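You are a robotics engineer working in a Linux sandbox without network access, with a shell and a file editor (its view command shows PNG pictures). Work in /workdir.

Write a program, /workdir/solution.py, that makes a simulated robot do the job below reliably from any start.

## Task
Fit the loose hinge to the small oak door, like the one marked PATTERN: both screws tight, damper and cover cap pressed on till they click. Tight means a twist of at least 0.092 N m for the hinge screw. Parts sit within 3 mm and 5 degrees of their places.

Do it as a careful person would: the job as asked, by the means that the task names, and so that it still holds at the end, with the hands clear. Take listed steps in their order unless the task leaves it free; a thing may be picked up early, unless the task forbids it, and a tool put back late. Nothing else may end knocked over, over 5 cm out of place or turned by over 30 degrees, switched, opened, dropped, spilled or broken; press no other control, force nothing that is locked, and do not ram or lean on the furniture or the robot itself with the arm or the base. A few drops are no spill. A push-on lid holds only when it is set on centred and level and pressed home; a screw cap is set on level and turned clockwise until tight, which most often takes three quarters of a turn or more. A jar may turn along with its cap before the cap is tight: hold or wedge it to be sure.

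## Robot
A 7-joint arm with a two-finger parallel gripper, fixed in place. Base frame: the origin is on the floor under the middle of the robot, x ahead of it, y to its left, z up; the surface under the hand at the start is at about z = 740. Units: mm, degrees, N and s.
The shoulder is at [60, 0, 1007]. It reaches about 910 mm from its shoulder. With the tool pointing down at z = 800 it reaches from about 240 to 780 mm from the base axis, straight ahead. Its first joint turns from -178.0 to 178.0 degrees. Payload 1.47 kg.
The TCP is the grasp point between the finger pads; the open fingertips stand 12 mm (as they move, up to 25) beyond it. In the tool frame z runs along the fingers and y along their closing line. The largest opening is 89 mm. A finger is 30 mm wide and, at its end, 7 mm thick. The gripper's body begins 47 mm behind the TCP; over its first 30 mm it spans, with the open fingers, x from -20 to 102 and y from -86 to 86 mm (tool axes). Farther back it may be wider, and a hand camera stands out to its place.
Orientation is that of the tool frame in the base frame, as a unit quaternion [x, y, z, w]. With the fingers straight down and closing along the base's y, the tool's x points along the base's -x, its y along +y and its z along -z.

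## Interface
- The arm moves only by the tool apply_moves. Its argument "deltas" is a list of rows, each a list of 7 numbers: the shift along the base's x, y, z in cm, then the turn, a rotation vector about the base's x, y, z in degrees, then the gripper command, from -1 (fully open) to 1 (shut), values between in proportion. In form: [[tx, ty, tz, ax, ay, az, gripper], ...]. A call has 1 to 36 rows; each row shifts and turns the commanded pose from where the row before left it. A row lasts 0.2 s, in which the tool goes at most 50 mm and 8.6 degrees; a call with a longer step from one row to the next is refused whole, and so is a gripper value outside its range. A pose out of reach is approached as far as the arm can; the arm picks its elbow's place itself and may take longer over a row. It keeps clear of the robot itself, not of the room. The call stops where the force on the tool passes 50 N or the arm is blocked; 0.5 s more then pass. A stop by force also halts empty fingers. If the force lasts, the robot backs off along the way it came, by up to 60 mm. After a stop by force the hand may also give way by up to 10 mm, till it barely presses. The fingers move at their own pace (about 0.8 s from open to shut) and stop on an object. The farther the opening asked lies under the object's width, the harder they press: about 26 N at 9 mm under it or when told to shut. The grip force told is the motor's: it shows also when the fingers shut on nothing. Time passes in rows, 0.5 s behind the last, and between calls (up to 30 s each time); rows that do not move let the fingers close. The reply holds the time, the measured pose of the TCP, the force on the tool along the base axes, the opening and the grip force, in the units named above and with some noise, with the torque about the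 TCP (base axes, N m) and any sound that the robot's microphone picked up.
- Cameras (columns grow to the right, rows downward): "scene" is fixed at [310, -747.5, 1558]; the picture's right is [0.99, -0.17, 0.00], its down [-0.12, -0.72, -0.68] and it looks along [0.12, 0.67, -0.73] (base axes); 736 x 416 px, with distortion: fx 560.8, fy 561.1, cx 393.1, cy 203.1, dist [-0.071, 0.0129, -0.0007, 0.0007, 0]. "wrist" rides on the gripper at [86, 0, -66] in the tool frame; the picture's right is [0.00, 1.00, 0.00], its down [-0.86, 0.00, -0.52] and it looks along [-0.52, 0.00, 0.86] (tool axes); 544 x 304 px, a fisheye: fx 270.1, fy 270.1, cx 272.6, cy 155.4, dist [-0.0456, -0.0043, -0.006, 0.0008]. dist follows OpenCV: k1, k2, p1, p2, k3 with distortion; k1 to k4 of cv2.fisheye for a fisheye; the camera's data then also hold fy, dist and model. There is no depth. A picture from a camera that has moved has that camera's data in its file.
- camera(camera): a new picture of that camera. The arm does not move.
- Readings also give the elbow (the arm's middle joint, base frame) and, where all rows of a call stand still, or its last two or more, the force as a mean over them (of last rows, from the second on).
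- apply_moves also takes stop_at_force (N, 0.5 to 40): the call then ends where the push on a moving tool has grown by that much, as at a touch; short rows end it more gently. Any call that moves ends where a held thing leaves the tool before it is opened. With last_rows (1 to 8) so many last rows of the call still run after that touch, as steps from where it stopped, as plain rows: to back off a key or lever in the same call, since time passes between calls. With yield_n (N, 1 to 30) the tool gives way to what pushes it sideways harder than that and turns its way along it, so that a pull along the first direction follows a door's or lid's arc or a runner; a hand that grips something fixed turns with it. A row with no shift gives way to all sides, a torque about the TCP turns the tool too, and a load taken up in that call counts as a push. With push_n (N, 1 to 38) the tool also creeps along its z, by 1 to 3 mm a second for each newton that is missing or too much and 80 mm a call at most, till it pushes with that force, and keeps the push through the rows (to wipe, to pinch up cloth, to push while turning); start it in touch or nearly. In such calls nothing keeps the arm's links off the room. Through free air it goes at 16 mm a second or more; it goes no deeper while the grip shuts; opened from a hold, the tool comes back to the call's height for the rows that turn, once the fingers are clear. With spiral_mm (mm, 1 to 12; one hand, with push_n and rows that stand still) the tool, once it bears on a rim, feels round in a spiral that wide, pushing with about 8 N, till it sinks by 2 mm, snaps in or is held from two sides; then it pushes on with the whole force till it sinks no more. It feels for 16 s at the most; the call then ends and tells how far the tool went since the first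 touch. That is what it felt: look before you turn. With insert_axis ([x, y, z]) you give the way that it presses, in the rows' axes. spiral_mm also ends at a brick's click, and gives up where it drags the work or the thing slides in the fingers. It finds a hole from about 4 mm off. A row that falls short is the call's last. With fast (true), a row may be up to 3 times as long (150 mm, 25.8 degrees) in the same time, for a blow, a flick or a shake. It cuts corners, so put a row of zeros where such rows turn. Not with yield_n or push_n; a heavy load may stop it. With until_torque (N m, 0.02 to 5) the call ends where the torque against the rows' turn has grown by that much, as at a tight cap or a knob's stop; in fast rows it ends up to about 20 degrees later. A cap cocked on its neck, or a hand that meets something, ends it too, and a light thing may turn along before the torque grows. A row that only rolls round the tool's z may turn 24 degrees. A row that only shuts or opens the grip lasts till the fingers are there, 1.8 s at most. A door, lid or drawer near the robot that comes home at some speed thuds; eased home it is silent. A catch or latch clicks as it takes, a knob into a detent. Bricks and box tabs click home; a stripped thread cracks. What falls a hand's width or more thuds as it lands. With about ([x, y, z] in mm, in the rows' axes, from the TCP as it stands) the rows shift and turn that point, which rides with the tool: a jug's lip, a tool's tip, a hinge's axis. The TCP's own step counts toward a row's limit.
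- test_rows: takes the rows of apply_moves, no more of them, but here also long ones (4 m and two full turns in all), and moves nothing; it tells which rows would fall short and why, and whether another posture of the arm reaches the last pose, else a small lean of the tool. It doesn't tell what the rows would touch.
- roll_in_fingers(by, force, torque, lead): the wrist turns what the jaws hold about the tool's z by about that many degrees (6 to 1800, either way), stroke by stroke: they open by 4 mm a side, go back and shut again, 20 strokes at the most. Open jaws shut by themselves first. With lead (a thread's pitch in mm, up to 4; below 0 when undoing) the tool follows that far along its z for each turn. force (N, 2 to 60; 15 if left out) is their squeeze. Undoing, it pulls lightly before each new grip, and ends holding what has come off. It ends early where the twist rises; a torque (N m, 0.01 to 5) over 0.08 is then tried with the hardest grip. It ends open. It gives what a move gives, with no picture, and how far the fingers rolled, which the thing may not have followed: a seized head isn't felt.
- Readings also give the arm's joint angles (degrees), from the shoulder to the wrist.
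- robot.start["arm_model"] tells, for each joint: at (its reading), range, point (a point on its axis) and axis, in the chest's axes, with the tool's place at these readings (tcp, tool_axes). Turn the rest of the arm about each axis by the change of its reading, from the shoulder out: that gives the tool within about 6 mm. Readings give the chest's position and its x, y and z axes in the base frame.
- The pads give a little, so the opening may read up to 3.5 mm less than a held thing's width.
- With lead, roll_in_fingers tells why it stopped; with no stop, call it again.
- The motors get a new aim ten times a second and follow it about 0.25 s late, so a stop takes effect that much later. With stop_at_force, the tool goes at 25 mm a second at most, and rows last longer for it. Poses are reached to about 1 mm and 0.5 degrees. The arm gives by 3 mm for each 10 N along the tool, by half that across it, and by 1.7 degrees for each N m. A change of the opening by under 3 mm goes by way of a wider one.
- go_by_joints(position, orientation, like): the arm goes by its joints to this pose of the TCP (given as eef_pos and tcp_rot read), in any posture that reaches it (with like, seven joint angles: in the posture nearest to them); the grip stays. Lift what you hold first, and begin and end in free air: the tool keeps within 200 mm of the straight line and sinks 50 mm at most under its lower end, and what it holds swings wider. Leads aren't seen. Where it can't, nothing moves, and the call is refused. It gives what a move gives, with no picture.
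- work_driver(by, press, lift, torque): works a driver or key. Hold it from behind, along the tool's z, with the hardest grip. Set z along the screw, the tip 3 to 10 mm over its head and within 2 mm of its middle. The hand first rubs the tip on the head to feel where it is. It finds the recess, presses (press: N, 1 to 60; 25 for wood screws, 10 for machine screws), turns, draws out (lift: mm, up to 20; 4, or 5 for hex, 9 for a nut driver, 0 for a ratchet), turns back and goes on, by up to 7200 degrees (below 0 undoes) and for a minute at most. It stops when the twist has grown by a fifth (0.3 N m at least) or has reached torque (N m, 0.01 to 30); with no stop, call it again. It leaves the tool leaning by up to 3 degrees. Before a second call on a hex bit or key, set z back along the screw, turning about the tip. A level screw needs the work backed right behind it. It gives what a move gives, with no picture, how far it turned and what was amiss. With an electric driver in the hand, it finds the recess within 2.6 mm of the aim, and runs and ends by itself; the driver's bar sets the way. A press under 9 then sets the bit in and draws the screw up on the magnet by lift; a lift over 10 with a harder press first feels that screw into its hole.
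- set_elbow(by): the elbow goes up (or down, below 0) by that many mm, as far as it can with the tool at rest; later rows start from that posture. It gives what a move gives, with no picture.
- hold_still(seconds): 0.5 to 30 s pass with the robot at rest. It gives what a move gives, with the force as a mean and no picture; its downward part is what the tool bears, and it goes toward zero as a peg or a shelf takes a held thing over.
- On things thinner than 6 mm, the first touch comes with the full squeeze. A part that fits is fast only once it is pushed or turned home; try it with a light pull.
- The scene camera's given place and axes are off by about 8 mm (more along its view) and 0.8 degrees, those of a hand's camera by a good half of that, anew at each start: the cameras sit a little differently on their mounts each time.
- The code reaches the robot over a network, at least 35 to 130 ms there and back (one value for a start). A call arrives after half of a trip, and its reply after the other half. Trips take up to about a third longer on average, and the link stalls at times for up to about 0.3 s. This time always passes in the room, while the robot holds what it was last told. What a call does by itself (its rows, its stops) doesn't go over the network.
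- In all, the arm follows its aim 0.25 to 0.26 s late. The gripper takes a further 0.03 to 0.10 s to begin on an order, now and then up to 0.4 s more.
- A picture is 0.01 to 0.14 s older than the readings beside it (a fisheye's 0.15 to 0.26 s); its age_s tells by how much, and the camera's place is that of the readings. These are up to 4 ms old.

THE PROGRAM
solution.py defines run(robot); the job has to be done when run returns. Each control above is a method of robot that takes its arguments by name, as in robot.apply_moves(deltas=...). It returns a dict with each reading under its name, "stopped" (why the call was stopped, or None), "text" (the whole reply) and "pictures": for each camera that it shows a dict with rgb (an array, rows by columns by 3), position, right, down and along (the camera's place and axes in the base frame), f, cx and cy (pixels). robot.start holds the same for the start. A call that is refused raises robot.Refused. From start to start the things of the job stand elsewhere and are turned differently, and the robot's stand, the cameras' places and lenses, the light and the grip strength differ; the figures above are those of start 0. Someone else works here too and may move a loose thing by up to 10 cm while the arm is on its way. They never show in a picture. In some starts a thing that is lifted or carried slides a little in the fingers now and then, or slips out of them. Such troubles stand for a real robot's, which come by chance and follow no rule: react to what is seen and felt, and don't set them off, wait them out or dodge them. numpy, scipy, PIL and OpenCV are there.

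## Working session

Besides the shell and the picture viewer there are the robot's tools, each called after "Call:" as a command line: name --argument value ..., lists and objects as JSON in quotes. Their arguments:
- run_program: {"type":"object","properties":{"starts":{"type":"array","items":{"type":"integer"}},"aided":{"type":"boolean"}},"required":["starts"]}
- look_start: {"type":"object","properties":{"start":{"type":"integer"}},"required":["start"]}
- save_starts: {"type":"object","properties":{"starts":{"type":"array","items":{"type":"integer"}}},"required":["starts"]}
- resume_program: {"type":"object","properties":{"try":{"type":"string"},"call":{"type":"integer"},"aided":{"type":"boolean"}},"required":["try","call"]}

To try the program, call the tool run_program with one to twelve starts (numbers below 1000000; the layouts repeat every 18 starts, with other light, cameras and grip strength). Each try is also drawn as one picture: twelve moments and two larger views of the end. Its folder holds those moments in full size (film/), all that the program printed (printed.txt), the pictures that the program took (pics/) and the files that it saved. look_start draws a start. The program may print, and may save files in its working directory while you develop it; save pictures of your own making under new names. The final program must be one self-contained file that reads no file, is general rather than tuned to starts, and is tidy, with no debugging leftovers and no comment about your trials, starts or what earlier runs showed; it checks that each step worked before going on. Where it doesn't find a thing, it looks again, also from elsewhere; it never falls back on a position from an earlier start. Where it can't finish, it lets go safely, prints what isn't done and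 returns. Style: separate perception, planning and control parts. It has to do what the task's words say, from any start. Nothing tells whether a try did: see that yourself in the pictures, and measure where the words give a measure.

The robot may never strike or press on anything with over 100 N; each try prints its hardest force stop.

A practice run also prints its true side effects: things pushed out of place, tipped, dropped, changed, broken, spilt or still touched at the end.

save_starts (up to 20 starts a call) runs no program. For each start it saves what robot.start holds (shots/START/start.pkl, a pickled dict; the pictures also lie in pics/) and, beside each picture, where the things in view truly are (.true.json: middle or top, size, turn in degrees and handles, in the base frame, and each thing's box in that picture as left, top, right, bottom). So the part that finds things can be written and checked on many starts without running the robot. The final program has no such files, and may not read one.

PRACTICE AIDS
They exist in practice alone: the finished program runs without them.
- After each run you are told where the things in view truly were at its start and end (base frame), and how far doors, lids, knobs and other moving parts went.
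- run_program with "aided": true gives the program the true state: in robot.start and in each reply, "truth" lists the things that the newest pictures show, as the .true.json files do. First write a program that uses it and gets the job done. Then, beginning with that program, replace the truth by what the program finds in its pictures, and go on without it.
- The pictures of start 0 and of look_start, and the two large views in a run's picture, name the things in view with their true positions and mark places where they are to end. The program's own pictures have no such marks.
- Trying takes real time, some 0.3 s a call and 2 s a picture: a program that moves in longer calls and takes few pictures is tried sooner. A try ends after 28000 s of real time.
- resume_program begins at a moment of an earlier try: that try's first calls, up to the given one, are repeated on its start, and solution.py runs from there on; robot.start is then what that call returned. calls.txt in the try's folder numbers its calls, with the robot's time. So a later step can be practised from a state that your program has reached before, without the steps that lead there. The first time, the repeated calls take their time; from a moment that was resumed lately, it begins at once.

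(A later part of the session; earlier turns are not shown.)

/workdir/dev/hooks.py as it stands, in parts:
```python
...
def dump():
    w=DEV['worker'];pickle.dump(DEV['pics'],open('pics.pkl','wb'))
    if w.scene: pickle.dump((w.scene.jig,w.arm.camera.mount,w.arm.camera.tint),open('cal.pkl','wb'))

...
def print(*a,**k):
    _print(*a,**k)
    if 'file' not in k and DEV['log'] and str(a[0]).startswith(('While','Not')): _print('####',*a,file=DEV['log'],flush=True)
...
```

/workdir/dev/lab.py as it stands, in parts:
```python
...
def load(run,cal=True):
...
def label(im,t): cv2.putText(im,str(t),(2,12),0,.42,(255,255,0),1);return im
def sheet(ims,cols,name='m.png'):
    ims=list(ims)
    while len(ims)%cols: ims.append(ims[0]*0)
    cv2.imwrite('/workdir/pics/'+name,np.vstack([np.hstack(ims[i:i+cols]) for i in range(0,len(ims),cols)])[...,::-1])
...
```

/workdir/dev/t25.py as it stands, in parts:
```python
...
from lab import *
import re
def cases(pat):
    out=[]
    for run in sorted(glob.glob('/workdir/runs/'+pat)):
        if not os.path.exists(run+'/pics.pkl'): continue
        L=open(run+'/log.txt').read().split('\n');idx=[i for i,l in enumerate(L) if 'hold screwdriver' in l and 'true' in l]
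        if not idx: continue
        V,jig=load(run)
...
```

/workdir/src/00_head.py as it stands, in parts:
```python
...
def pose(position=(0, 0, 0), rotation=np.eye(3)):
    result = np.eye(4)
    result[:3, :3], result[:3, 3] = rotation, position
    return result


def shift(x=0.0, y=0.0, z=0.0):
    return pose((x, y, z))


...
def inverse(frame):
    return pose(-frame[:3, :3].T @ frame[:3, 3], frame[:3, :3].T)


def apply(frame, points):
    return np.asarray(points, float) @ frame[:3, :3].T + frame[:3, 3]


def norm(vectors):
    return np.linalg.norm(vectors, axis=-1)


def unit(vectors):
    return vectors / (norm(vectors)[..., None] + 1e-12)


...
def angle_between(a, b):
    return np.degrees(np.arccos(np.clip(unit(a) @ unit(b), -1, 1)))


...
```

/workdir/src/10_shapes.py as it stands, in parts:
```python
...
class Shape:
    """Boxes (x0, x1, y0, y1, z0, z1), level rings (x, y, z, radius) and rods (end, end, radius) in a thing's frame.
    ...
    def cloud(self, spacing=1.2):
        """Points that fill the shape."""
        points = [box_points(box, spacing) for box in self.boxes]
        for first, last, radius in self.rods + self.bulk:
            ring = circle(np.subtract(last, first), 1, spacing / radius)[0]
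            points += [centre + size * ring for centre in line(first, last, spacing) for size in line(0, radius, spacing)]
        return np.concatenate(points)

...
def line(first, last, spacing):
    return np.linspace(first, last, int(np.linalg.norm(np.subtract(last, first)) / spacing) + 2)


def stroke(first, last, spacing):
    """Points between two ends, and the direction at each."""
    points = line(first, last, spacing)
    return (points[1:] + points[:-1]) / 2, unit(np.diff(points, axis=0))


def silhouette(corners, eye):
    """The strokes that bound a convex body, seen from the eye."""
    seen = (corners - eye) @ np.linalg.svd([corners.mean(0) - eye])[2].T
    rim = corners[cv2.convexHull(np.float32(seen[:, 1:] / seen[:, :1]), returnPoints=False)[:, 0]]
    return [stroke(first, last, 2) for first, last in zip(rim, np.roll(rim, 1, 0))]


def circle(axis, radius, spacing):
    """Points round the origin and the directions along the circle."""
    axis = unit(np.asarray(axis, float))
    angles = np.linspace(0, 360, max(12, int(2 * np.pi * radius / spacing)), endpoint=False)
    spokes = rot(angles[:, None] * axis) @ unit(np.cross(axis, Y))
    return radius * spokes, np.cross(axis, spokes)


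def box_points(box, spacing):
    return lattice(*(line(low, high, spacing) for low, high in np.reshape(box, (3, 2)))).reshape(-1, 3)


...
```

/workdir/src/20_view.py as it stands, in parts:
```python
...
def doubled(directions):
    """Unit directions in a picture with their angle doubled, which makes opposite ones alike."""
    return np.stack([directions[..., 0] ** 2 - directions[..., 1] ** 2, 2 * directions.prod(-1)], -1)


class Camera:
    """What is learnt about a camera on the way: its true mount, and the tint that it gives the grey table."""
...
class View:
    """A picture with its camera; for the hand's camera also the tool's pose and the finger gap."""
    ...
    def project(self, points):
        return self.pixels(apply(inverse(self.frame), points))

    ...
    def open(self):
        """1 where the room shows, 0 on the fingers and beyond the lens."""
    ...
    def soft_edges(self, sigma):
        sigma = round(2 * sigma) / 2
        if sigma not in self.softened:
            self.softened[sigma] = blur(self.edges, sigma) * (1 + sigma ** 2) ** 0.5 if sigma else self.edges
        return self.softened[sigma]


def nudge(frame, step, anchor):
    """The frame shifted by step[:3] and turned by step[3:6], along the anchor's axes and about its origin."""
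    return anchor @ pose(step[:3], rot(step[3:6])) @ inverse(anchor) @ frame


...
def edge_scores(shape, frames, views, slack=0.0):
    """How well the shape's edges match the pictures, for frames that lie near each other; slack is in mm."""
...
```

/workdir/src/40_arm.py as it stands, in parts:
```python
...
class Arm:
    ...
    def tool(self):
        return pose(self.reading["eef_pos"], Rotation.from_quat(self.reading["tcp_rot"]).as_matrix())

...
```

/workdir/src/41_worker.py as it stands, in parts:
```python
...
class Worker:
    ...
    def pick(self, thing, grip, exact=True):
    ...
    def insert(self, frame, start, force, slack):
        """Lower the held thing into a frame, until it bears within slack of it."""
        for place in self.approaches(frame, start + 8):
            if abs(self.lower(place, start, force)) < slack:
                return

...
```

View /workdir/pics/m.png

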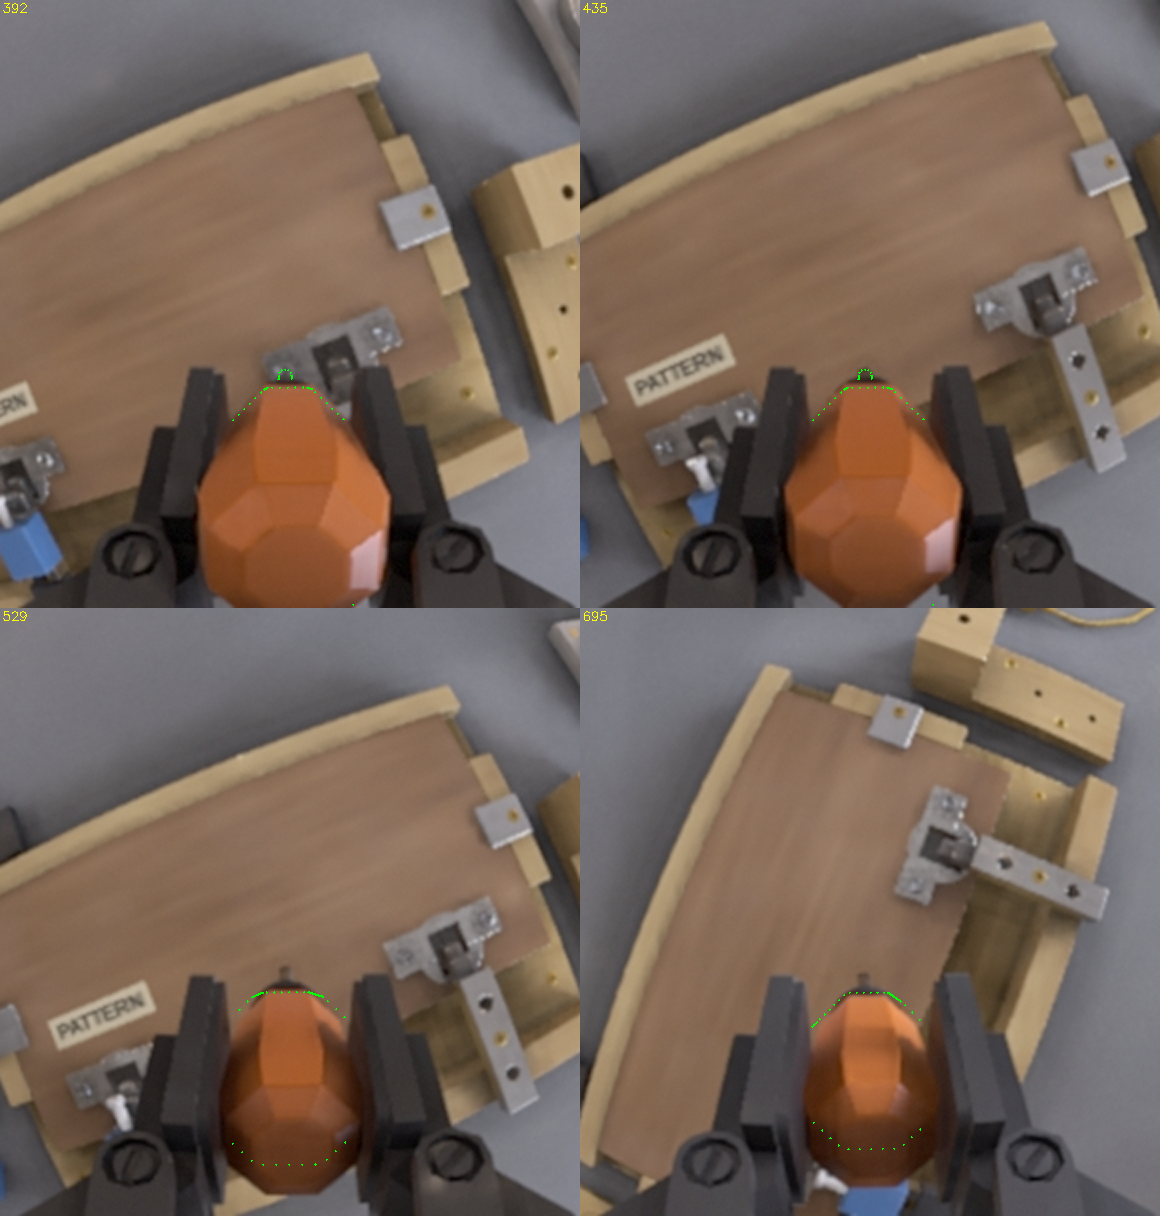

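```bash
cd /workdir && for r in runs/03[4-9]* runs/04* runs/05*; do [ -f $r/log.txt ] && grep -E '^#### .*(grip screwdriver \(|hold screwdriver)' $r/log.txt | sed -E 's/ +/ /g; s/\[ /[/g; s/array//' | awk -v r=${r#runs/} '/grip/{g=$9;next} {print r, "grip",g,$0; g="  +"}' | sed -E 's/#### //; s/hold screwdriver change//'; done | cut -c1-150
```

```text
035_start29 grip -45. [279]  [-1.1 1.1 -4.5 0. 0.7 0.7] mid [6.6 93.7 138.7] true [6.3 94. 138.9] yaw 43 tilt 0
038_start32 grip , [257]  [0.1 -0.1 -8.8 -0. 0. -0. ] mid [6. 93.3 133.9] true [5.9 93.3 134. ] yaw 37 tilt 0
038_start35 grip 0., [324]  [-0.1 0.1 -0.2 0. 0. 0. ] mid [78.9 21. 141.8] true [78.7 21.5 141.8] yaw 46 tilt 0
038_start35 grip   + [364]  [-0.1 0.1 0. 0. 0. -0. ] mid [79.5 20.9 142.5] true [79.7 21.5 142.8] yaw 46 tilt 0
038_start35 grip 0., [489]  [-0.4 0.4 -0.6 0. 0. 0. ] mid [78.3 21. 142.1] true [78.7 21.5 142.8] yaw 44 tilt 1
038_start35 grip   + [529]  [0.1 -0.1 0.2 0. 0. -0. ] mid [80. 21.1 142.8] true [80.7 21.5 142.8] yaw 45 tilt 1
038_start35 grip 0., [651]  [-0.4 0.4 -0.5 -0. 0. 0. ] mid [78.9 20.6 142.5] true [79.7 20.5 142.8] yaw 44 tilt 0
038_start35 grip   + [691]  [0.4 -0.4 0.1 0. 0. -0. ] mid [79.8 20.4 142.7] true [79.7 20.5 142.8] yaw 45 tilt 1
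038_start35 grip 0., [817]  [-0.1 0.1 -0.5 0. 0. 0. ] mid [79.1 20.5 142.2] true [79.7 20.5 142.8] yaw 47 tilt 0
038_start35 grip   + [856]  [-1.4 1.4 0. 0. 0.7 0.7] mid [78.8 21.1 142.2] true [79.7 21.5 142.8] yaw 46 tilt 0
038_start35 grip 0., [977]  [-1.4 1.4 -0.6 0. 0.7 0.7] mid [78.7 21. 141.1] true [79.7 21.5 141.8] yaw 44 tilt 1
038_start35 grip   + [1017]  [0.1 -0.1 0.2 -0. 0. 0. ] mid [79.2 21.5 142.3] true [79.7 21.5 142.8] yaw 44 tilt 1
038_start35 grip 0., [1142]  [-0.1 0.1 -0.6 -0. 0. 0. ] mid [79.3 21.3 141.1] true [79.7 21.5 141.8] yaw 45 tilt 0
038_start35 grip   + [1182]  [0.4 -0.4 0.3 -0. 0. 0. ] mid [79.7 21.9 143. ] true [79.7 21.5 142.8] yaw 46 tilt 1
038_start35 grip 0., [1309]  [-0.4 0.4 -0.7 0. 0. -0. ] mid [78.6 20.1 141.2] true [78.7 20.5 141.8] yaw 48 tilt 0
038_start35 grip   + [1349]  [-0.1 0.1 -0.2 0. 0. 0. ] mid [79.4 20.1 143.1] true [79.7 20.5 143.8] yaw 47 tilt 0
038_start35 grip 0., [1474]  [-0.1 0.1 -0.7 0. 0. 0. ] mid [79.8 20.9 141.8] true [79.7 21.5 141.8] yaw 45 tilt 0
038_start35 grip   + [1514]  [0.1 -0.1 0.1 0. 0. -0. ] mid [79.3 21.6 142.3] true [79.7 21.5 142.8] yaw 45 tilt 0
038_start35 grip 0., [1638]  [-0.1 0.1 -0.8 -0. 0. -0. ] mid [78.6 21.9 142.5] true [78.7 22.5 142.8] yaw 46 tilt 0
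038_start35 grip   + [1678]  [-1.1 1.1 -0.2 0. 0.7 0.7] mid [80.3 21.4 141.5] true [80.7 21.5 141.8] yaw 46 tilt 0
038_start35 grip   + [1791]  [4.1 -4.1 1. 0. -2.1 -2.1] mid [80.5 -4.1 143. ] true [80.7 -4.5 143.8] yaw 0 tilt 3
038_start37 grip , [400]  [0.2 -0.2 -5.5 0. 0. -0. ] mid [6.8 92. 136.6] true [6.2 92.2 137. ] yaw 41 tilt 1
038_start37 grip   + [440]  [-0.1 0.1 -3.6 0. 0. 0. ] mid [5. 93.4 138.5] true [4.8 93.6 139. ] yaw 41 tilt 0
038_start41 grip , [309]  [10.2 -10.9 -15.2 0.3 -5.6 -5.7] mid [8.7 93.4 127.9] true [9.1 94. 128. ] yaw 53 tilt 7
043_start43 grip 0., [236]  [-0.1 0.1 -6.9 -0. 0. 0. ] mid [55.3 68.1 136.5] true [55.4 68.6 138. ] yaw 56 tilt 0
043_start46 grip , [482]  [-0.4 -0.2 -7.5 0. 0. -0. ] mid [78.6 21.4 136.4] true [77.6 21.8 137. ] yaw 46 tilt 2
043_start47 grip -45. [270]  [0.1 -0.1 -7.4 0. 0. -0. ] mid [6.3 92.3 135.3] true [5.7 92.3 136. ] yaw 43 tilt 0
043_start47 grip   + [333]  [-1.8 1.7 -5.4 0. 0.7 0.7] mid [4.6 94. 137.2] true [4.7 94.3 138. ] yaw 39 tilt 1
043_start54 grip , [295]  [-0.1 0.1 -8.9 -0. 0. 0. ] mid [5.9 93.7 133.8] true [6.8 94. 134.7] yaw 35 tilt 0
043_start54 grip -0. [344]  [32.6 0.6 0.2 -0. -11. 0. ] mid [20.9 100.5 142.1] true [11.8 96. 142.7] yaw 135 tilt 3
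044_start57 grip -90. [349]  [0.5 -7.7 -6.1 -0. 0. -3. ] mid [6.9 93.3 135.8] true [3.8 92.8 136.2] yaw 55 tilt 0
044_start57 grip   + [412]  [-0.5 -0.6 -11.2 -0. 0. 0. ] mid [5.4 92.6 130.3] true [-0.2 93.8 131.2] yaw 55 tilt 4
044_start57 grip -0. [565]  [-9.1 0.5 -1.3 -0. 3. -0. ] mid [4.6 95.9 141. ] true [7.8 87.8 141.2] yaw 0 tilt 4
044_start57 grip   + [607]  [-2.3 0.5 0.7 -0. 1. -0. ] mid [6.3 92.1 143.7] true [8.8 82.8 144.2] yaw 0 tilt 7
044_start57 grip   + [706]  [0.6 0.5 0.5 0. 0. -0. ] mid [6. 91.9 141.7] true [7.8 83.8 141.2] yaw 0 tilt 7
044_start57 grip   + [748]  [0.2 0. -2.9 0. 0. 0. ] mid [6.1 92.3 139.2] true [7.8 83.8 139.2] yaw 0 tilt 7
044_start57 grip   + [848]  [1. 0.5 -6.4 0. 0. -0. ] mid [7.3 92.3 135.7] true [7.8 84.8 136.2] yaw 0 tilt 6
044_start57 grip   + [890]  [-0.2 -0.5 -5.8 0. 0. -0. ] mid [6.6 90.8 137.5] true [7.8 84.8 138.2] yaw 0 tilt 5
044_start74 grip 0., [404]  [-4.7 4.6 -7.9 0. 2.1 2.1] mid [4.3 90.1 134.8] true [4.9 90.5 135.7] yaw 68 tilt 2
050_start57 grip -90. [339]  [0.5 -4.6 -6.1 0. -0. -2. ] mid [7.4 90.9 135.3] true [5.8 90.8 136.2] yaw 58 tilt 1
050_start57 grip   + [386]  [0. -1.3 -8.8 0. -0. -1. ] mid [6.3 93.1 133.6] true [5.8 92.8 134.2] yaw 55 tilt 1
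050_start57 grip   + [472]  [-0.4 7.1 -9.4 0. 0. 3. ] mid [5.2 91.7 133.2] true [-1.2 92.8 133.2] yaw 57 tilt 7
051_start64 grip 0., [340]  [-0.2 -0.5 -7.2 -0. 0. 0. ] mid [79.1 19.4 135.2] true [78.9 20.6 136. ] yaw 46 tilt 0
052_start67 grip , [461]  [0.4 -0.4 -6.1 -0. 0. 0. ] mid [7.2 92.6 137.1] true [6.7 93.3 137.8] yaw 39 tilt 0
052_start69 grip 138.7, [279]  [-0.5 -0.2 -4.7 -0. 0. -0. ] mid [6.1 92.5 137.6] true [4.6 93.8 138.3] yaw 45 tilt 1
052_start70 grip 0., [296]  [-5.7 4.9 0. 0.1 2.8 2.8] mid [78.7 -3. 143.1] true [78.7 -2.8 143.9] yaw 62 tilt 3
052_start73 grip , [309]  [-0.1 0.1 -4.9 0. 0. 0. ] mid [5.7 92.2 137.7] true [5.1 92.5 138.9] yaw 41 tilt 0
052_start77 grip , [314]  [-1.3 1.4 -3. 0. 0.7 0.7] mid [7.6 91.5 140.7] true [8.1 91.9 140.7] yaw 49 tilt 0
052_start79 grip 0., [537]  [-0.8 0.1 -4.5 -0. 0. 0. ] mid [77.5 -4.7 137.8] true [77.7 -3.4 138.9] yaw 51 tilt 0
056_start84 grip 0., [286]  [-1.1 1.1 -6.9 0. 0.7 0.7] mid [54.7 68.8 135.3] true [54.6 69.3 135.7] yaw 56 tilt 0
056_start87 grip 138.7, [436]  [0.5 16.3 -7.3 -0. -0. 8. ] mid [1.7 95.3 133.7] true [4.7 93.6 135. ] yaw 45 tilt 0
056_start87 grip   + [530]  [-0.5 -1.8 -11.4 -0. 0. -1. ] mid [4.8 90.7 130.1] true [9. 89.3 129. ] yaw 45 tilt 11
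056_start87 grip   + [696]  [-0. 1.4 -7.2 -0. 0. 0. ] mid [7.4 94.8 135.1] true [8.2 91.4 134. ] yaw 0 tilt 10
056_start87 grip 180. [830]  [-0.6 0.5 -1.7 -0. 0. -0. ] mid [5.7 92.5 140.6] true [5.4 92.8 141. ] yaw -132 tilt 1
056_start87 grip 138.7, [910]  [-0.5 2.4 3.1 -0. -0. 1. ] mid [5.6 93.1 145.6] true [6.1 93.6 146. ] yaw -135 tilt 0
```

```bash
cd /workdir && cat > dev/t47.py <<'E'
import sys,re;sys.path.insert(0,'dev')
from lab import *
# collect every picture of the held screwdriver
out=[]
for r in sorted(glob.glob('runs/03[5-9]*')+glob.glob('runs/0[45]*')):
    if not os.path.exists(r+'/pics.pkl'): continue
    V,jig=load(r);log=open(r+'/log.txt').read()
    for v in V:
        if v.p.get('held')=='screwdriver':
            t=[t for t in v.truth or [] if 'driver' in t['name']]
            if not t: continue
            desc=None
            if 'measure_hold' in v.tag:
                for c in (1,2):
                    m=re.search(r'^%d \S+ apply .*-> \[(.*?)\] .*stopped'%(v.p['call']+c),log,re.M)
                    if m: desc=v.tool[2,3]-jig[2,3]-float(m[1].split(',')[2]);break
            out.append(dict(run=r[5:],p={k:x for k,x in v.p.items() if k not in('frames','truth')},mount=v.camera.mount,tint=v.camera.tint,jig=jig,true=t[0],desc=desc))
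pickle.dump(out,open('dev/held_driver.pkl','wb'));print(len(out),sum(o['desc'] is not None for o in out))
E
python3 dev/t47.py
cat > dev/hd.py <<'E'
import sys;sys.path.insert(0,'dev')
from lab import *
D=pickle.load(open('dev/held_driver.pkl','rb'))
for d in D:
    cam=Camera();cam.mount,cam.tint=d['mount'],d['tint'];p=d['p']
    d['v']=v=View(p,cam,p['read']['eef_pos'],p['read']['finger_gap']);d['fr']=v.tool@inverse(p['hold'])
    d['slant']=np.degrees(np.arctan2(p['hold'][2,0],-p['hold'][2,2]));d['name']='%s %d'%(d['run'],p['call'])
    d['err']=apply(d['fr'],(0,0,87))-d['true']['centre']
E
cat > dev/t48.py <<'E'
exec(open('dev/hd.py').read())
ims=[];seen=set()
for d in D[::-1]:
    s=round(d['slant']/5)*5
    if s in seen or s not in (0,15,25,30,40,45) or norm(d['err'])>1.1 or d['true']['tilt']>0: continue
    seen.add(s);v,fr=d['v'],d['fr']
    im=cv2.resize((255*(v.rgb/255.)**.75).astype(np.uint8)[150:,200:345],None,fx=3,fy=3,interpolation=cv2.INTER_CUBIC)
    for q in (v.project(apply(fr,HANDLE))-(200,150))*3+1: cv2.circle(im,(int(q[0]*16),int(q[1]*16)),24,(0,255,0),-1,cv2.LINE_8,4)
    ims.append(label(im,d['name']+' %d'%s))
sheet(ims,3)
E
python3 dev/t48.py
```

```text
284 55
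```

View /workdir/pics/m.png

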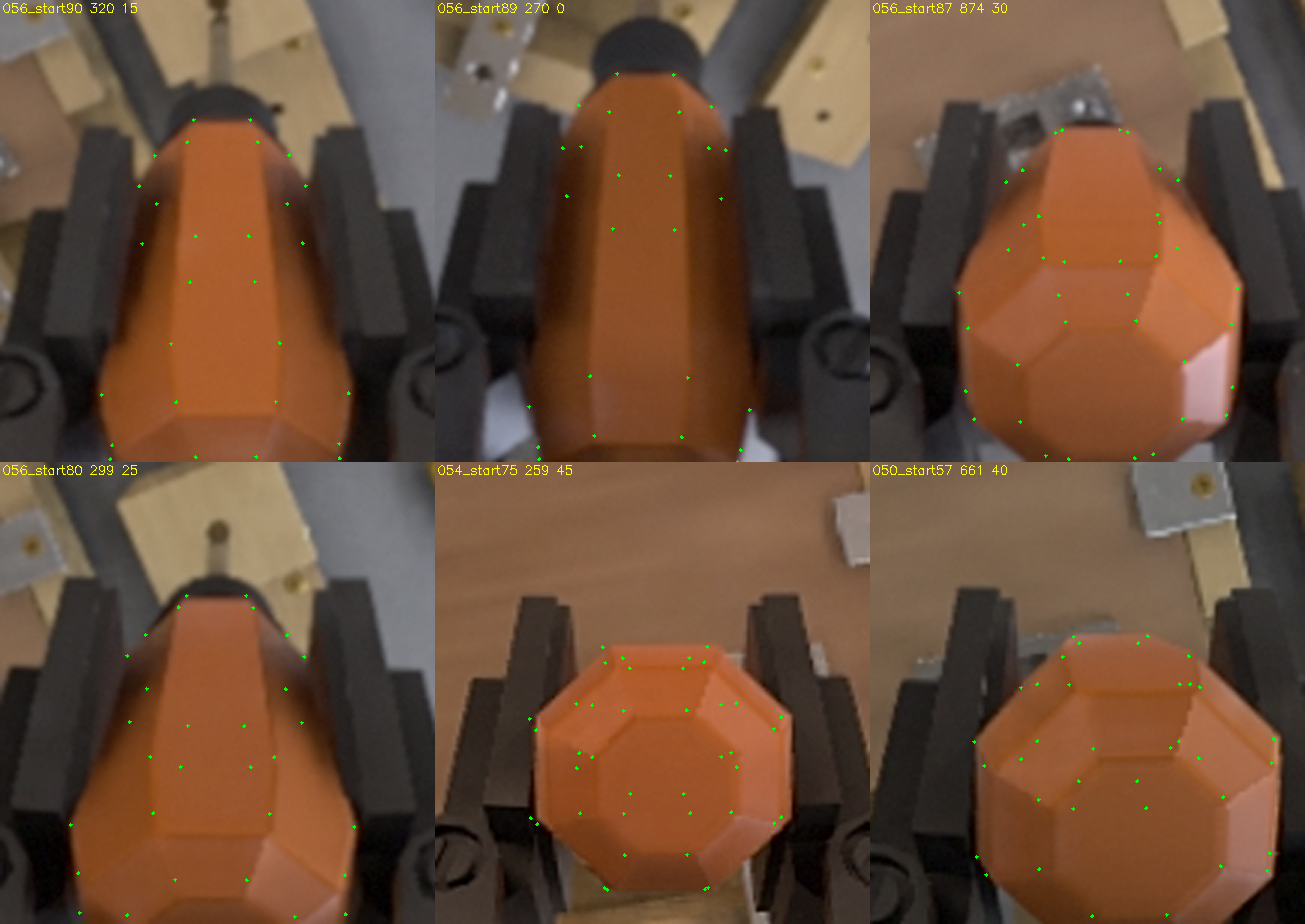

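```bash
cd /workdir && cat > dev/t49.py <<'E'
exec(open('dev/hd.py').read())
import collections
good=[d for d in D if norm(d['err'])<1.3 and d['true']['tilt']==0 and 0<=d['slant']<62]
print(collections.Counter(round(d['slant']/5)*5 for d in good))
by=collections.defaultdict(list)
for d in good: by[round(d['slant']/5)*5].append(d)
G=[d for s,L in by.items() for d in L[-(8 if s>=25 else 4):]]
def corners(prof): return np.array([[rot(a*Z)@(r,0,z) for a in np.arange(22.5,360,45)] for z,r in prof])
def wire(C,eye):
    parts=silhouette(C.reshape(-1,3),eye)
    for k in (-1,-2,-3):
        for i in range(8):
            a,b=C[k,i],C[k,(i+1)%8];n1=np.cross(b-a,a-C[k-1,i]);n2=Z if k==-1 else np.cross(b-a,C[k+1,i]-a)
            if n1@(eye-a)>0 and n2@(eye-a)>0: parts.append(stroke(a,b,2))
    return map(np.concatenate,zip(*parts))
def sc(C,d,frs,slack):
    v=d['v'];P,Dn=wire(C,apply(inverse(d['f']),v.eye));px=v.project(apply(d['f'],P));ac=unit(v.project(apply(d['f'],P+.1*Dn))-px)@[[0,1],[-1,0]]
    ok=pick(v.open,px)>.5;P,ac=P[ok],ac[ok]
    Q=P@frs[:,:3,:3].transpose(0,2,1)+frs[:,None,:3,3]
    return np.einsum('fpk,pk->f',pick(v.soft_edges(slack),v.project(Q)),doubled(ac))/(len(P)+10)
prof=np.array([(102.6,12.4),(115,14.1),(163.6,14.1),(170.6,12.2),(174,7.4)])
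for d in G: d['f']=d['fr']
offs=np.array([pose(o) for o in box_points((-.8,.8,-.8,.8,-.6,.6),.2)])
for it in range(5):
    slack=1 if it<2 else .5
    C=corners(prof)
    for d in G:
        frs=d['fr']@offs;d['f']=frs[sc(C,d,frs,slack).argmax()]
    for k in range(len(prof)):
        cand=[(dz,dr) for dz in np.arange(-3,4)*(1.5 if k==1 else .4) for dr in np.arange(-3,4)*.15]
        res=[]
        for c in cand:
            p=prof.copy();p[k]+=c;C=corners(p);res.append(np.mean([sc(C,d,d['f'][None],slack)[0] for d in G]))
        prof[k]+=cand[np.argmax(res)]
    print(max(res),prof.round(2).tolist(),np.mean([(inverse(d['fr'])@d['f'])[2,3] for d in G]),flush=True)
E
time python3 dev/t49.py
```

```text
Counter({0: 48, 20: 19, 15: 15, 10: 11, 5: 8, 30: 8, 45: 5, 25: 3, 40: 2, 35: 1})
0.8033318335241041 [[101.8, 12.25], [112.0, 14.25], [162.4, 14.55], [171.0, 11.9], [174.4, 7.1]] 0.33333333333333914
0.841925713225913 [[101.8, 12.4], [112.0, 14.4], [161.2, 14.7], [171.4, 11.9], [174.4, 6.95]] 0.18974358974359207
0.7706972719359425 [[101.8, 12.4], [112.0, 14.4], [161.2, 14.7], [171.4, 11.9], [174.4, 6.95]] -0.09230769230767831
0.7698658659658805 [[101.8, 12.4], [112.0, 14.4], [161.2, 14.7], [171.4, 11.9], [174.4, 6.95]] -0.09743589743588753
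0.7703004355933298 [[101.8, 12.4], [112.0, 14.4], [161.2, 14.7], [171.4, 11.9], [174.4, 6.95]] -0.09743589743588461
real	1m23.449s
user	1m21.896s
sys	0m0.341s
```

```bash
cd /workdir && cat > dev/t50.py <<'E'
exec(open('dev/hd.py').read())
import collections
from scipy.spatial import ConvexHull
prof=[[101.8, 12.4], [112.0, 14.4], [161.2, 14.7], [171.4, 11.9], [174.4, 7]]
C=np.array([[rot(a*Z)@(r,0,z) for a in np.arange(22.5,360,45)] for z,r in prof])
B=replace(DRIVER,hull=C.reshape(-1,3))
planes=ConvexHull(B.hull).equations
RP,RD=map(np.concatenate,zip(*[stroke(a,b,2) for ring in C[2:] for a,b in zip(ring,np.roll(ring,1,0))]))
ON=np.abs(RP@planes[:,:3].T+planes[:,3])<.01
class S2(Shape):
    def outline(s,eye):
        P,Dn=Shape.outline(s,eye);ok=~(ON&(planes@[*eye,1]<0)).any(1)
        return np.vstack([P,RP[ok]]),np.vstack([Dn,RD[ok]])
Cc=S2(**{f:getattr(B,f) for f in B.__dataclass_fields__})
AL=line(-12,12,.4);PI=np.arange(-16,17)
def table(shape,hold,view,descent,floor):
    frame, pads = view.tool @ inverse(hold), view.tool @ shift(z=PZ)
    forwards = unit(np.cross(pads[:3, 1], Z))
    slides = np.array([pose(along * forwards + across * pads[:3, 1]) for along in AL for across in (-0.5, 0, 0.5)])
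    F,S=[],[]
    for pitch in PI:
        pivoted = nudge(frame, (0, 0, 0, 0, pitch, 0), pads)
        frames = slides @ shift(z=floor + descent - apply(pivoted, shape.cloud(8))[:, 2].min()) @ pivoted
        F.append(frames);S.append(edge_scores(shape, frames, [view], 0.3))
    return np.array(F),np.array(S)
PZ=10
out=[]
for d in D:
    if d['desc'] is None or (d['run']=='038_start35' and d['p']['call']<1700): continue
    out.append((d['name'],d['slant'],d['true'],d['v'].tool,[table(s,d['p']['hold'],d['v'],d['desc'],d['jig'][2,3]+30.4) for s in (DRIVER,B,Cc)]))
pickle.dump(out,open('/tmp/t50.pkl','wb'))
E
time python3 dev/t50.py
cat > dev/t51.py <<'E'
import sys;sys.path.insert(0,'dev')
from lab import *
AL=np.repeat(line(-12,12,.4),3);PI=np.arange(-16,17)
tot=[]
for name,sl,t,tool,T in pickle.load(open('/tmp/t50.pkl','rb')):
    row=[];fw=unit(np.cross(tool[:3,1],Z));e=[]
    for F,S in T:
        for lam in (0,.02):
            s=S-.03*np.abs(PI[:,None])**.5-lam*np.abs(AL);i,j=np.unravel_index(s.argmax(),s.shape);f=F[i,j]
            e.append(((apply(f,(0,0,87))-t['centre'])@fw,angle_between(f[:3,2],Z)-t['tilt']))
            row.append('%4.1f %2.0f'%e[-1]+(' (%.2f %4.1f) |'%(S[i,j],AL[j]) if lam else ','))
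    tot.append(e);print('%-17s %3.0f t%2d|'%(name,sl,t['tilt']),*row)
print(np.sqrt(np.mean(np.square(tot),0)).T)
E
python3 dev/t51.py
```

```text
035_start29 278     5 t 0| -0.1  1, -0.1  1 (0.91 -0.6) |  0.3  1,  0.3  1 (0.89 -0.2) | -0.0  0, -0.0  0 (0.79  0.2) |
038_start32 256    15 t 0| -0.1  0, -0.1  0 (0.91 -0.2) | -0.1  0, -0.1  0 (0.91 -0.2) |  0.3  0,  0.3  0 (0.76  0.2) |
038_start35 1790    1 t 3|  0.3 -1,  0.3 -1 (1.05  0.2) |  0.7  0,  0.3 -1 (1.03  0.2) |  0.7  0,  0.7  0 (0.97  1.4) |
038_start37 399    20 t 1| -0.5 -1, -0.5 -1 (0.93 -0.2) | -0.1 -1, -0.1 -1 (0.96  0.2) | -0.1 -1, -0.1 -1 (0.83  0.2) |
038_start37 439    20 t 0| -0.1  0, -0.1  0 (0.95  0.2) |  0.3  0, -0.1  0 (0.96  0.2) |  0.3  0,  0.3  0 (0.87  0.6) |
038_start41 308    10 t 7|  0.3  2,  0.7 -0 (0.73  2.6) |  1.1 -0,  0.7 -0 (0.79  2.6) |  1.1 -0,  1.1 -0 (0.75  3.0) |
043_start43 235    -0 t 0|  0.4  0,  0.4  0 (1.06  0.2) |  0.8  0,  0.8  0 (1.07  0.6) |  1.1  0,  0.8  0 (0.91  0.6) |
043_start46 481    30 t 2| -0.8 -1, -0.8 -1 (0.50  0.2) |  0.1  0, -0.4 -1 (0.46  0.6) |  0.1  0, -0.3  0 (0.56  2.2) |
043_start47 269     5 t 0| -0.6  0, -0.6  0 (0.87 -0.2) | -0.2  0, -0.2  0 (0.87  0.2) | -0.2  0, -0.2  0 (0.79  0.2) |
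043_start47 332     5 t 1|  0.4  1,  0.4  1 (0.83  0.2) |  0.4  1,  0.4  1 (0.86  0.2) |  0.8  1,  0.8  1 (0.79  0.6) |
043_start54 294    10 t 0|  1.0  1,  1.0  1 (0.85  0.2) |  1.0  1,  1.0  1 (0.85  0.2) |  1.4  1,  1.4  1 (0.73  0.6) |
043_start54 343    50 t 3| -8.7  7,  7.7 -1 (0.74 -0.2) |  8.4  0,  8.4  0 (0.72 -0.6) |  1.1 -0,  5.7 -3 (0.72 -0.2) |
044_start57 348    45 t 0| -2.8  2, -2.8  2 (0.90 -0.6) | -2.8  2, -2.4  2 (0.97 -0.2) | -2.8  2, -2.8  2 (0.95 -0.6) |
044_start57 411    42 t 4| -5.8 -4, -5.8 -4 (0.78 -0.6) | -6.2 -3, -6.2 -3 (0.70 -0.2) | -2.8 -2, -2.8 -2 (0.71  0.6) |
044_start57 564    50 t 4| -12.8  9,  8.6 -1 (0.75  1.4) | -13.7 10, -13.7 10 (0.84 -4.1) |  2.7 -2, -0.1  0 (0.76 -0.2) |
044_start57 606    53 t 7|  9.2 -6,  9.2 -6 (0.78 -0.6) | 10.0 -6, 10.0 -6 (0.81  0.2) |  1.3 -1,  2.7 -2 (0.72 -1.0) |
044_start57 705    54 t 7|  8.2 -6,  8.2 -6 (0.81 -0.6) |  9.2 -5,  9.2 -5 (0.80 -0.6) |  8.8 -5,  8.8 -5 (0.64 -1.0) |
044_start57 747    54 t 7|  8.5 -7,  8.5 -7 (0.78 -0.2) |  8.4 -6,  9.5 -6 (0.72 -0.2) |  8.7 -6,  8.7 -6 (0.61 -1.0) |
044_start57 847    54 t 6|  7.1 -6,  7.1 -6 (0.76 -1.0) |  7.8 -5,  8.2 -5 (0.75 -1.0) |  7.8 -5,  8.6 -5 (0.56 -0.6) |
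044_start57 889    54 t 5|  5.9 -5,  5.9 -5 (0.70  0.2) |  6.3 -4,  6.3 -4 (0.74 -0.6) |  6.3 -4,  6.3 -4 (0.58 -0.6) |
044_start74 403     0 t 2|  0.7  1,  0.7  1 (0.89 -0.2) |  1.1  1,  1.1  1 (0.93  0.2) |  0.7  0,  0.7  0 (0.83  0.6) |
050_start57 338    45 t 1| -1.8  1, -1.8  1 (0.93 -0.2) | -1.4  1, -1.4  1 (1.01  0.2) | -1.4  1, -1.4  1 (0.99  0.2) |
050_start57 385    43 t 1| -0.5 -0, -0.5 -0 (0.80  1.0) | -0.2 -0, -0.2 -0 (0.88  1.4) | -0.2 -0, -0.2 -0 (0.85  1.4) |
050_start57 471    42 t 7| 11.7  9, -6.5 -5 (0.72  0.6) | -6.7 -6, -6.7 -6 (0.73  1.4) | -2.4 -1, -2.4 -1 (0.80  0.6) |
051_start64 339    -0 t 0|  0.3  0,  0.3  0 (1.05 -0.2) |  0.7  0,  0.7  0 (1.07  0.2) |  1.1  0,  1.1  0 (0.95  0.6) |
052_start67 460    15 t 0| -0.2  0, -0.2  0 (0.88 -0.6) | -0.2  0, -0.2  0 (0.90 -0.6) | -0.6  1, -0.6  1 (0.81 -0.2) |
052_start69 278    30 t 1| -0.7 -0, -1.9 -1 (0.55 -0.2) | -1.1 -0, -1.1 -0 (0.65  1.4) | -0.7 -0, -1.1 -0 (0.64  1.4) |
052_start70 295     0 t 3|  0.2  1,  0.3  0 (0.93 -0.6) |  0.3  0,  0.3  0 (0.95 -0.6) |  0.7  0,  0.7  0 (0.86 -0.2) |
052_start73 308    20 t 0| -0.5  1, -0.5  1 (0.80  0.2) | -0.5  1, -0.5  1 (0.82  0.2) | -0.4  0, -0.4  0 (0.76  1.0) |
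052_start77 313    10 t 0|  0.4  1,  0.4  1 (0.97 -0.6) |  0.4  1,  0.4  1 (0.98 -0.6) |  0.4  0,  0.4  0 (0.85  0.2) |
052_start79 536    -0 t 0|  0.8  0,  0.8  0 (1.05  0.6) |  0.8  0,  0.8  0 (1.06  0.6) |  1.2  0,  1.2  0 (0.98  1.0) |
056_start84 285     0 t 0|  0.3  1,  0.4  0 (1.07  0.2) |  0.4  0,  0.4  0 (1.07  0.2) |  0.8  0,  0.4  0 (0.98  0.2) |
056_start87 435    30 t 0|  3.7  9,  3.7  9 (0.69 -1.4) |  3.3  8,  3.3  8 (0.67 -1.0) | -0.2  0, -0.6  0 (0.54  1.0) |
056_start87 529    38 t11|  4.2 -10,  4.2 -10 (0.81  0.6) |  3.4 -9,  3.4 -9 (0.79  0.6) |  4.2 -10,  4.2 -10 (0.63  0.6) |
056_start87 695    37 t10|  3.4 -10,  3.4 -10 (0.79  1.4) |  3.8 -10,  3.8 -10 (0.85  1.8) |  3.8 -10,  3.8 -10 (0.69  1.8) |
056_start87 829   -70 t 1|  0.4 -1,  0.4 -1 (0.60 -0.6) |  0.8 -1,  0.8 -1 (0.62 -0.2) |  0.8 -1,  0.8 -1 (0.62 -0.2) |
056_start87 909    30 t 0| -0.1  1, -0.1  1 (0.61  0.2) |  0.3  1,  0.3  1 (0.53  0.6) | -0.0  0, -0.0  0 (0.52  1.0) |
[[4.59 3.97 4.51 4.58 3.   3.18]
 [4.33 3.72 3.8  3.81 2.94 2.97]]
real	0m10.164s
user	0m9.816s
sys	0m0.337s
```

```bash
cd /workdir && python3 - <<'E'
s=open('dev/t50.py').read()
s=s.replace("""for d in D:
    if d['desc']""","""import re
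for d in D:
    picks=[int(m) for m in re.findall(r'#### \\[(\\d+)\\] grip screwdriver \\(',open('runs/'+d['run']+'/log.txt').read())]
    d['key']=(d['run'],max([c for c in picks if c<d['p']['call']],default=0))
    d['h0']=next(e for e in D if e['key']==d['key'])['p']['hold']
for d in D:
    if d['desc']""").replace("table(s,d['p']['hold']","table(s,d['h0']")
open('dev/t50.py','w').write(s)
E
python3 dev/t50.py
cat > dev/t51.py <<'E'
import sys;sys.path.insert(0,'dev')
from lab import *
AL=np.repeat(line(-12,12,.4),3);PI=np.arange(-16,17)
tot=[]
for name,sl,t,tool,T in pickle.load(open('/tmp/t50.pkl','rb')):
    row=[];fw=unit(np.cross(tool[:3,1],Z));e=[]
    for F,S in T[::2]:
        for lam in (.03,.06,9):
            s=S-lam*np.abs(PI[:,None])**.5;i,j=np.unravel_index(s.argmax(),s.shape);f=F[i,j]
            e.append(((apply(f,(0,0,87))-t['centre'])@fw,angle_between(f[:3,2],Z)-t['tilt']))
            row.append('%4.1f %2.0f'%e[-1]+' p%2d %.2f,'%(PI[i],S[i,j]))
        row.append('|')
    tot.append(e)
    if sl>22 or t['tilt']>1 or sl<-5: print('%-17s %3.0f t%2d|'%(name,sl,t['tilt']),*row)
print(np.sqrt(np.mean(np.square(tot),0)).T)
E
python3 dev/t51.py
```

```text
038_start35 1790    1 t 3|  0.5  0 p 2 1.07,  0.4 -2 p 0 0.99,  0.4 -2 p 0 0.99, |  0.5  0 p 2 0.97,  0.5  0 p 2 0.97,  0.4 -2 p 0 0.87, |
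038_start41 308    10 t 7|  0.3  2 p 9 0.75,  0.7 -0 p 7 0.73,  0.8 -7 p 0 0.55, |  1.1 -0 p 7 0.75,  1.1 -0 p 7 0.75,  2.4 -7 p 0 0.35, |
043_start46 481    30 t 2| -0.8 -1 p 0 0.50, -0.8 -1 p 0 0.50, -0.8 -1 p 0 0.50, |  0.1  0 p 2 0.57,  0.1  0 p 2 0.57,  2.7 -1 p 0 0.48, |
043_start54 343    50 t 3| -8.7  7 p10 0.84,  7.7 -1 p-2 0.74,  5.7 -3 p 0 0.62, |  1.1 -0 p 3 0.79,  5.7 -3 p 0 0.72,  5.7 -3 p 0 0.72, |
044_start57 348    45 t 0| -2.8  2 p 3 0.90, -2.8  2 p 3 0.90,  1.4  1 p 0 0.63, | -2.8  2 p 3 0.95, -2.8  2 p 3 0.95,  1.4  1 p 0 0.78, |
044_start57 411    42 t 4| -5.7 -4 p 3 0.76, -1.4 -1 p 0 0.65, -1.4 -1 p 0 0.65, | -1.4 -1 p 0 0.81, -1.4 -1 p 0 0.81, -1.4 -1 p 0 0.81, |
044_start57 564    50 t 4| -12.8  9 p13 0.85,  8.6 -1 p-3 0.75,  4.4 -4 p 0 0.58, |  2.7 -2 p 2 0.74,  5.6 -4 p 0 0.66,  5.6 -4 p 0 0.66, |
044_start57 606    53 t 7|  9.1 -7 p-3 0.72,  4.9 -4 p 0 0.66,  4.9 -4 p 0 0.66, |  1.1 -1 p 3 0.80,  1.1 -1 p 3 0.80,  5.7 -4 p 0 0.68, |
044_start57 705    54 t 7|  8.4 -6 p-3 0.80,  8.4 -6 p-3 0.80,  4.1 -4 p 0 0.69, |  0.4 -1 p 3 0.82,  0.4 -1 p 3 0.82,  4.9 -4 p 0 0.68, |
044_start57 747    54 t 7|  8.9 -6 p-3 0.85,  8.9 -6 p-3 0.85,  4.7 -3 p 0 0.67, |  1.9 -1 p 2 0.79,  4.7 -3 p 0 0.71,  4.7 -3 p 0 0.71, |
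044_start57 847    54 t 6|  8.1 -5 p-3 0.91,  8.1 -5 p-3 0.91,  3.9 -2 p 0 0.73, |  2.5 -1 p 1 0.82,  3.9 -2 p 0 0.79,  3.9 -2 p 0 0.79, |
044_start57 889    54 t 5|  6.3 -4 p-3 0.86,  6.3 -4 p-3 0.86,  2.5 -1 p 0 0.71, |  0.7 -0 p 1 0.88,  2.1 -1 p 0 0.84,  2.1 -1 p 0 0.84, |
044_start74 403     0 t 2|  0.7  1 p-3 0.89, -0.4 -2 p 0 0.82, -0.4 -2 p 0 0.82, |  0.7  0 p-2 0.83,  0.7  0 p-2 0.83, -1.2 -2 p 0 0.63, |
050_start57 338    45 t 1| -1.8  1 p 2 0.93, -1.8  1 p 2 0.93,  0.9 -0 p 0 0.64, | -1.4  1 p 2 0.99, -1.4  1 p 2 0.99,  0.9 -0 p 0 0.78, |
050_start57 385    43 t 1| -1.4  1 p 4 0.89, -1.4  1 p 4 0.89,  4.0  1 p 0 0.57, |  2.8  0 p 1 0.86,  4.4  1 p 0 0.81,  4.4  1 p 0 0.81, |
050_start57 471    42 t 7| -6.4 -4 p 0 0.68, -6.4 -4 p 0 0.68, -6.4 -4 p 0 0.68, | -2.2 -1 p-3 0.80, -6.8 -4 p 0 0.73, -6.8 -4 p 0 0.73, |
052_start69 278    30 t 1| -0.7 -0 p 1 0.59, -1.9 -1 p 0 0.55, -1.9 -1 p 0 0.55, | -0.7 -0 p 1 0.64, -0.7 -0 p 1 0.64,  0.1 -1 p 0 0.49, |
052_start70 295     0 t 3|  0.2  1 p-4 0.94,  0.2  1 p-4 0.94, -0.4 -3 p 0 0.74, |  0.7  0 p-3 0.86,  0.7  0 p-3 0.86, -0.4 -3 p 0 0.73, |
056_start87 435    30 t 0|  3.7  9 p-8 0.69, -0.3  1 p 0 0.55, -0.3  1 p 0 0.55, | -0.2  0 p 1 0.54, -0.2  0 p 1 0.54,  0.5  1 p 0 0.48, |
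056_start87 529    38 t11| -0.9  1 p 4 0.70, -0.9  1 p 4 0.70,  0.5 -3 p 0 0.45, | -0.9  1 p 4 0.67, -0.9  1 p 4 0.67,  4.4 -3 p 0 0.31, |
056_start87 695    37 t10|  4.1 -9 p-8 0.87,  4.1 -9 p-8 0.87, -0.2 -3 p 0 0.65, | -0.8 -0 p 3 0.71, -0.8 -0 p 3 0.71, -0.6 -3 p 0 0.36, |
056_start87 829   -70 t 1|  0.4 -1 p 0 0.60,  0.4 -1 p 0 0.60,  0.4 -1 p 0 0.60, |  0.8 -1 p 0 0.62,  0.8 -1 p 0 0.62,  0.8 -1 p 0 0.62, |
056_start87 909    30 t 0| -0.1  1 p-1 0.61, -0.1  1 p-1 0.61, -0.4  0 p 0 0.54, | -0.0  0 p 0 0.52, -0.0  0 p 0 0.52, -0.0  0 p 0 0.52, |
[[4.34 3.65 2.36 1.25 2.29 2.72]
 [3.68 2.64 2.19 0.71 1.36 2.19]]
```

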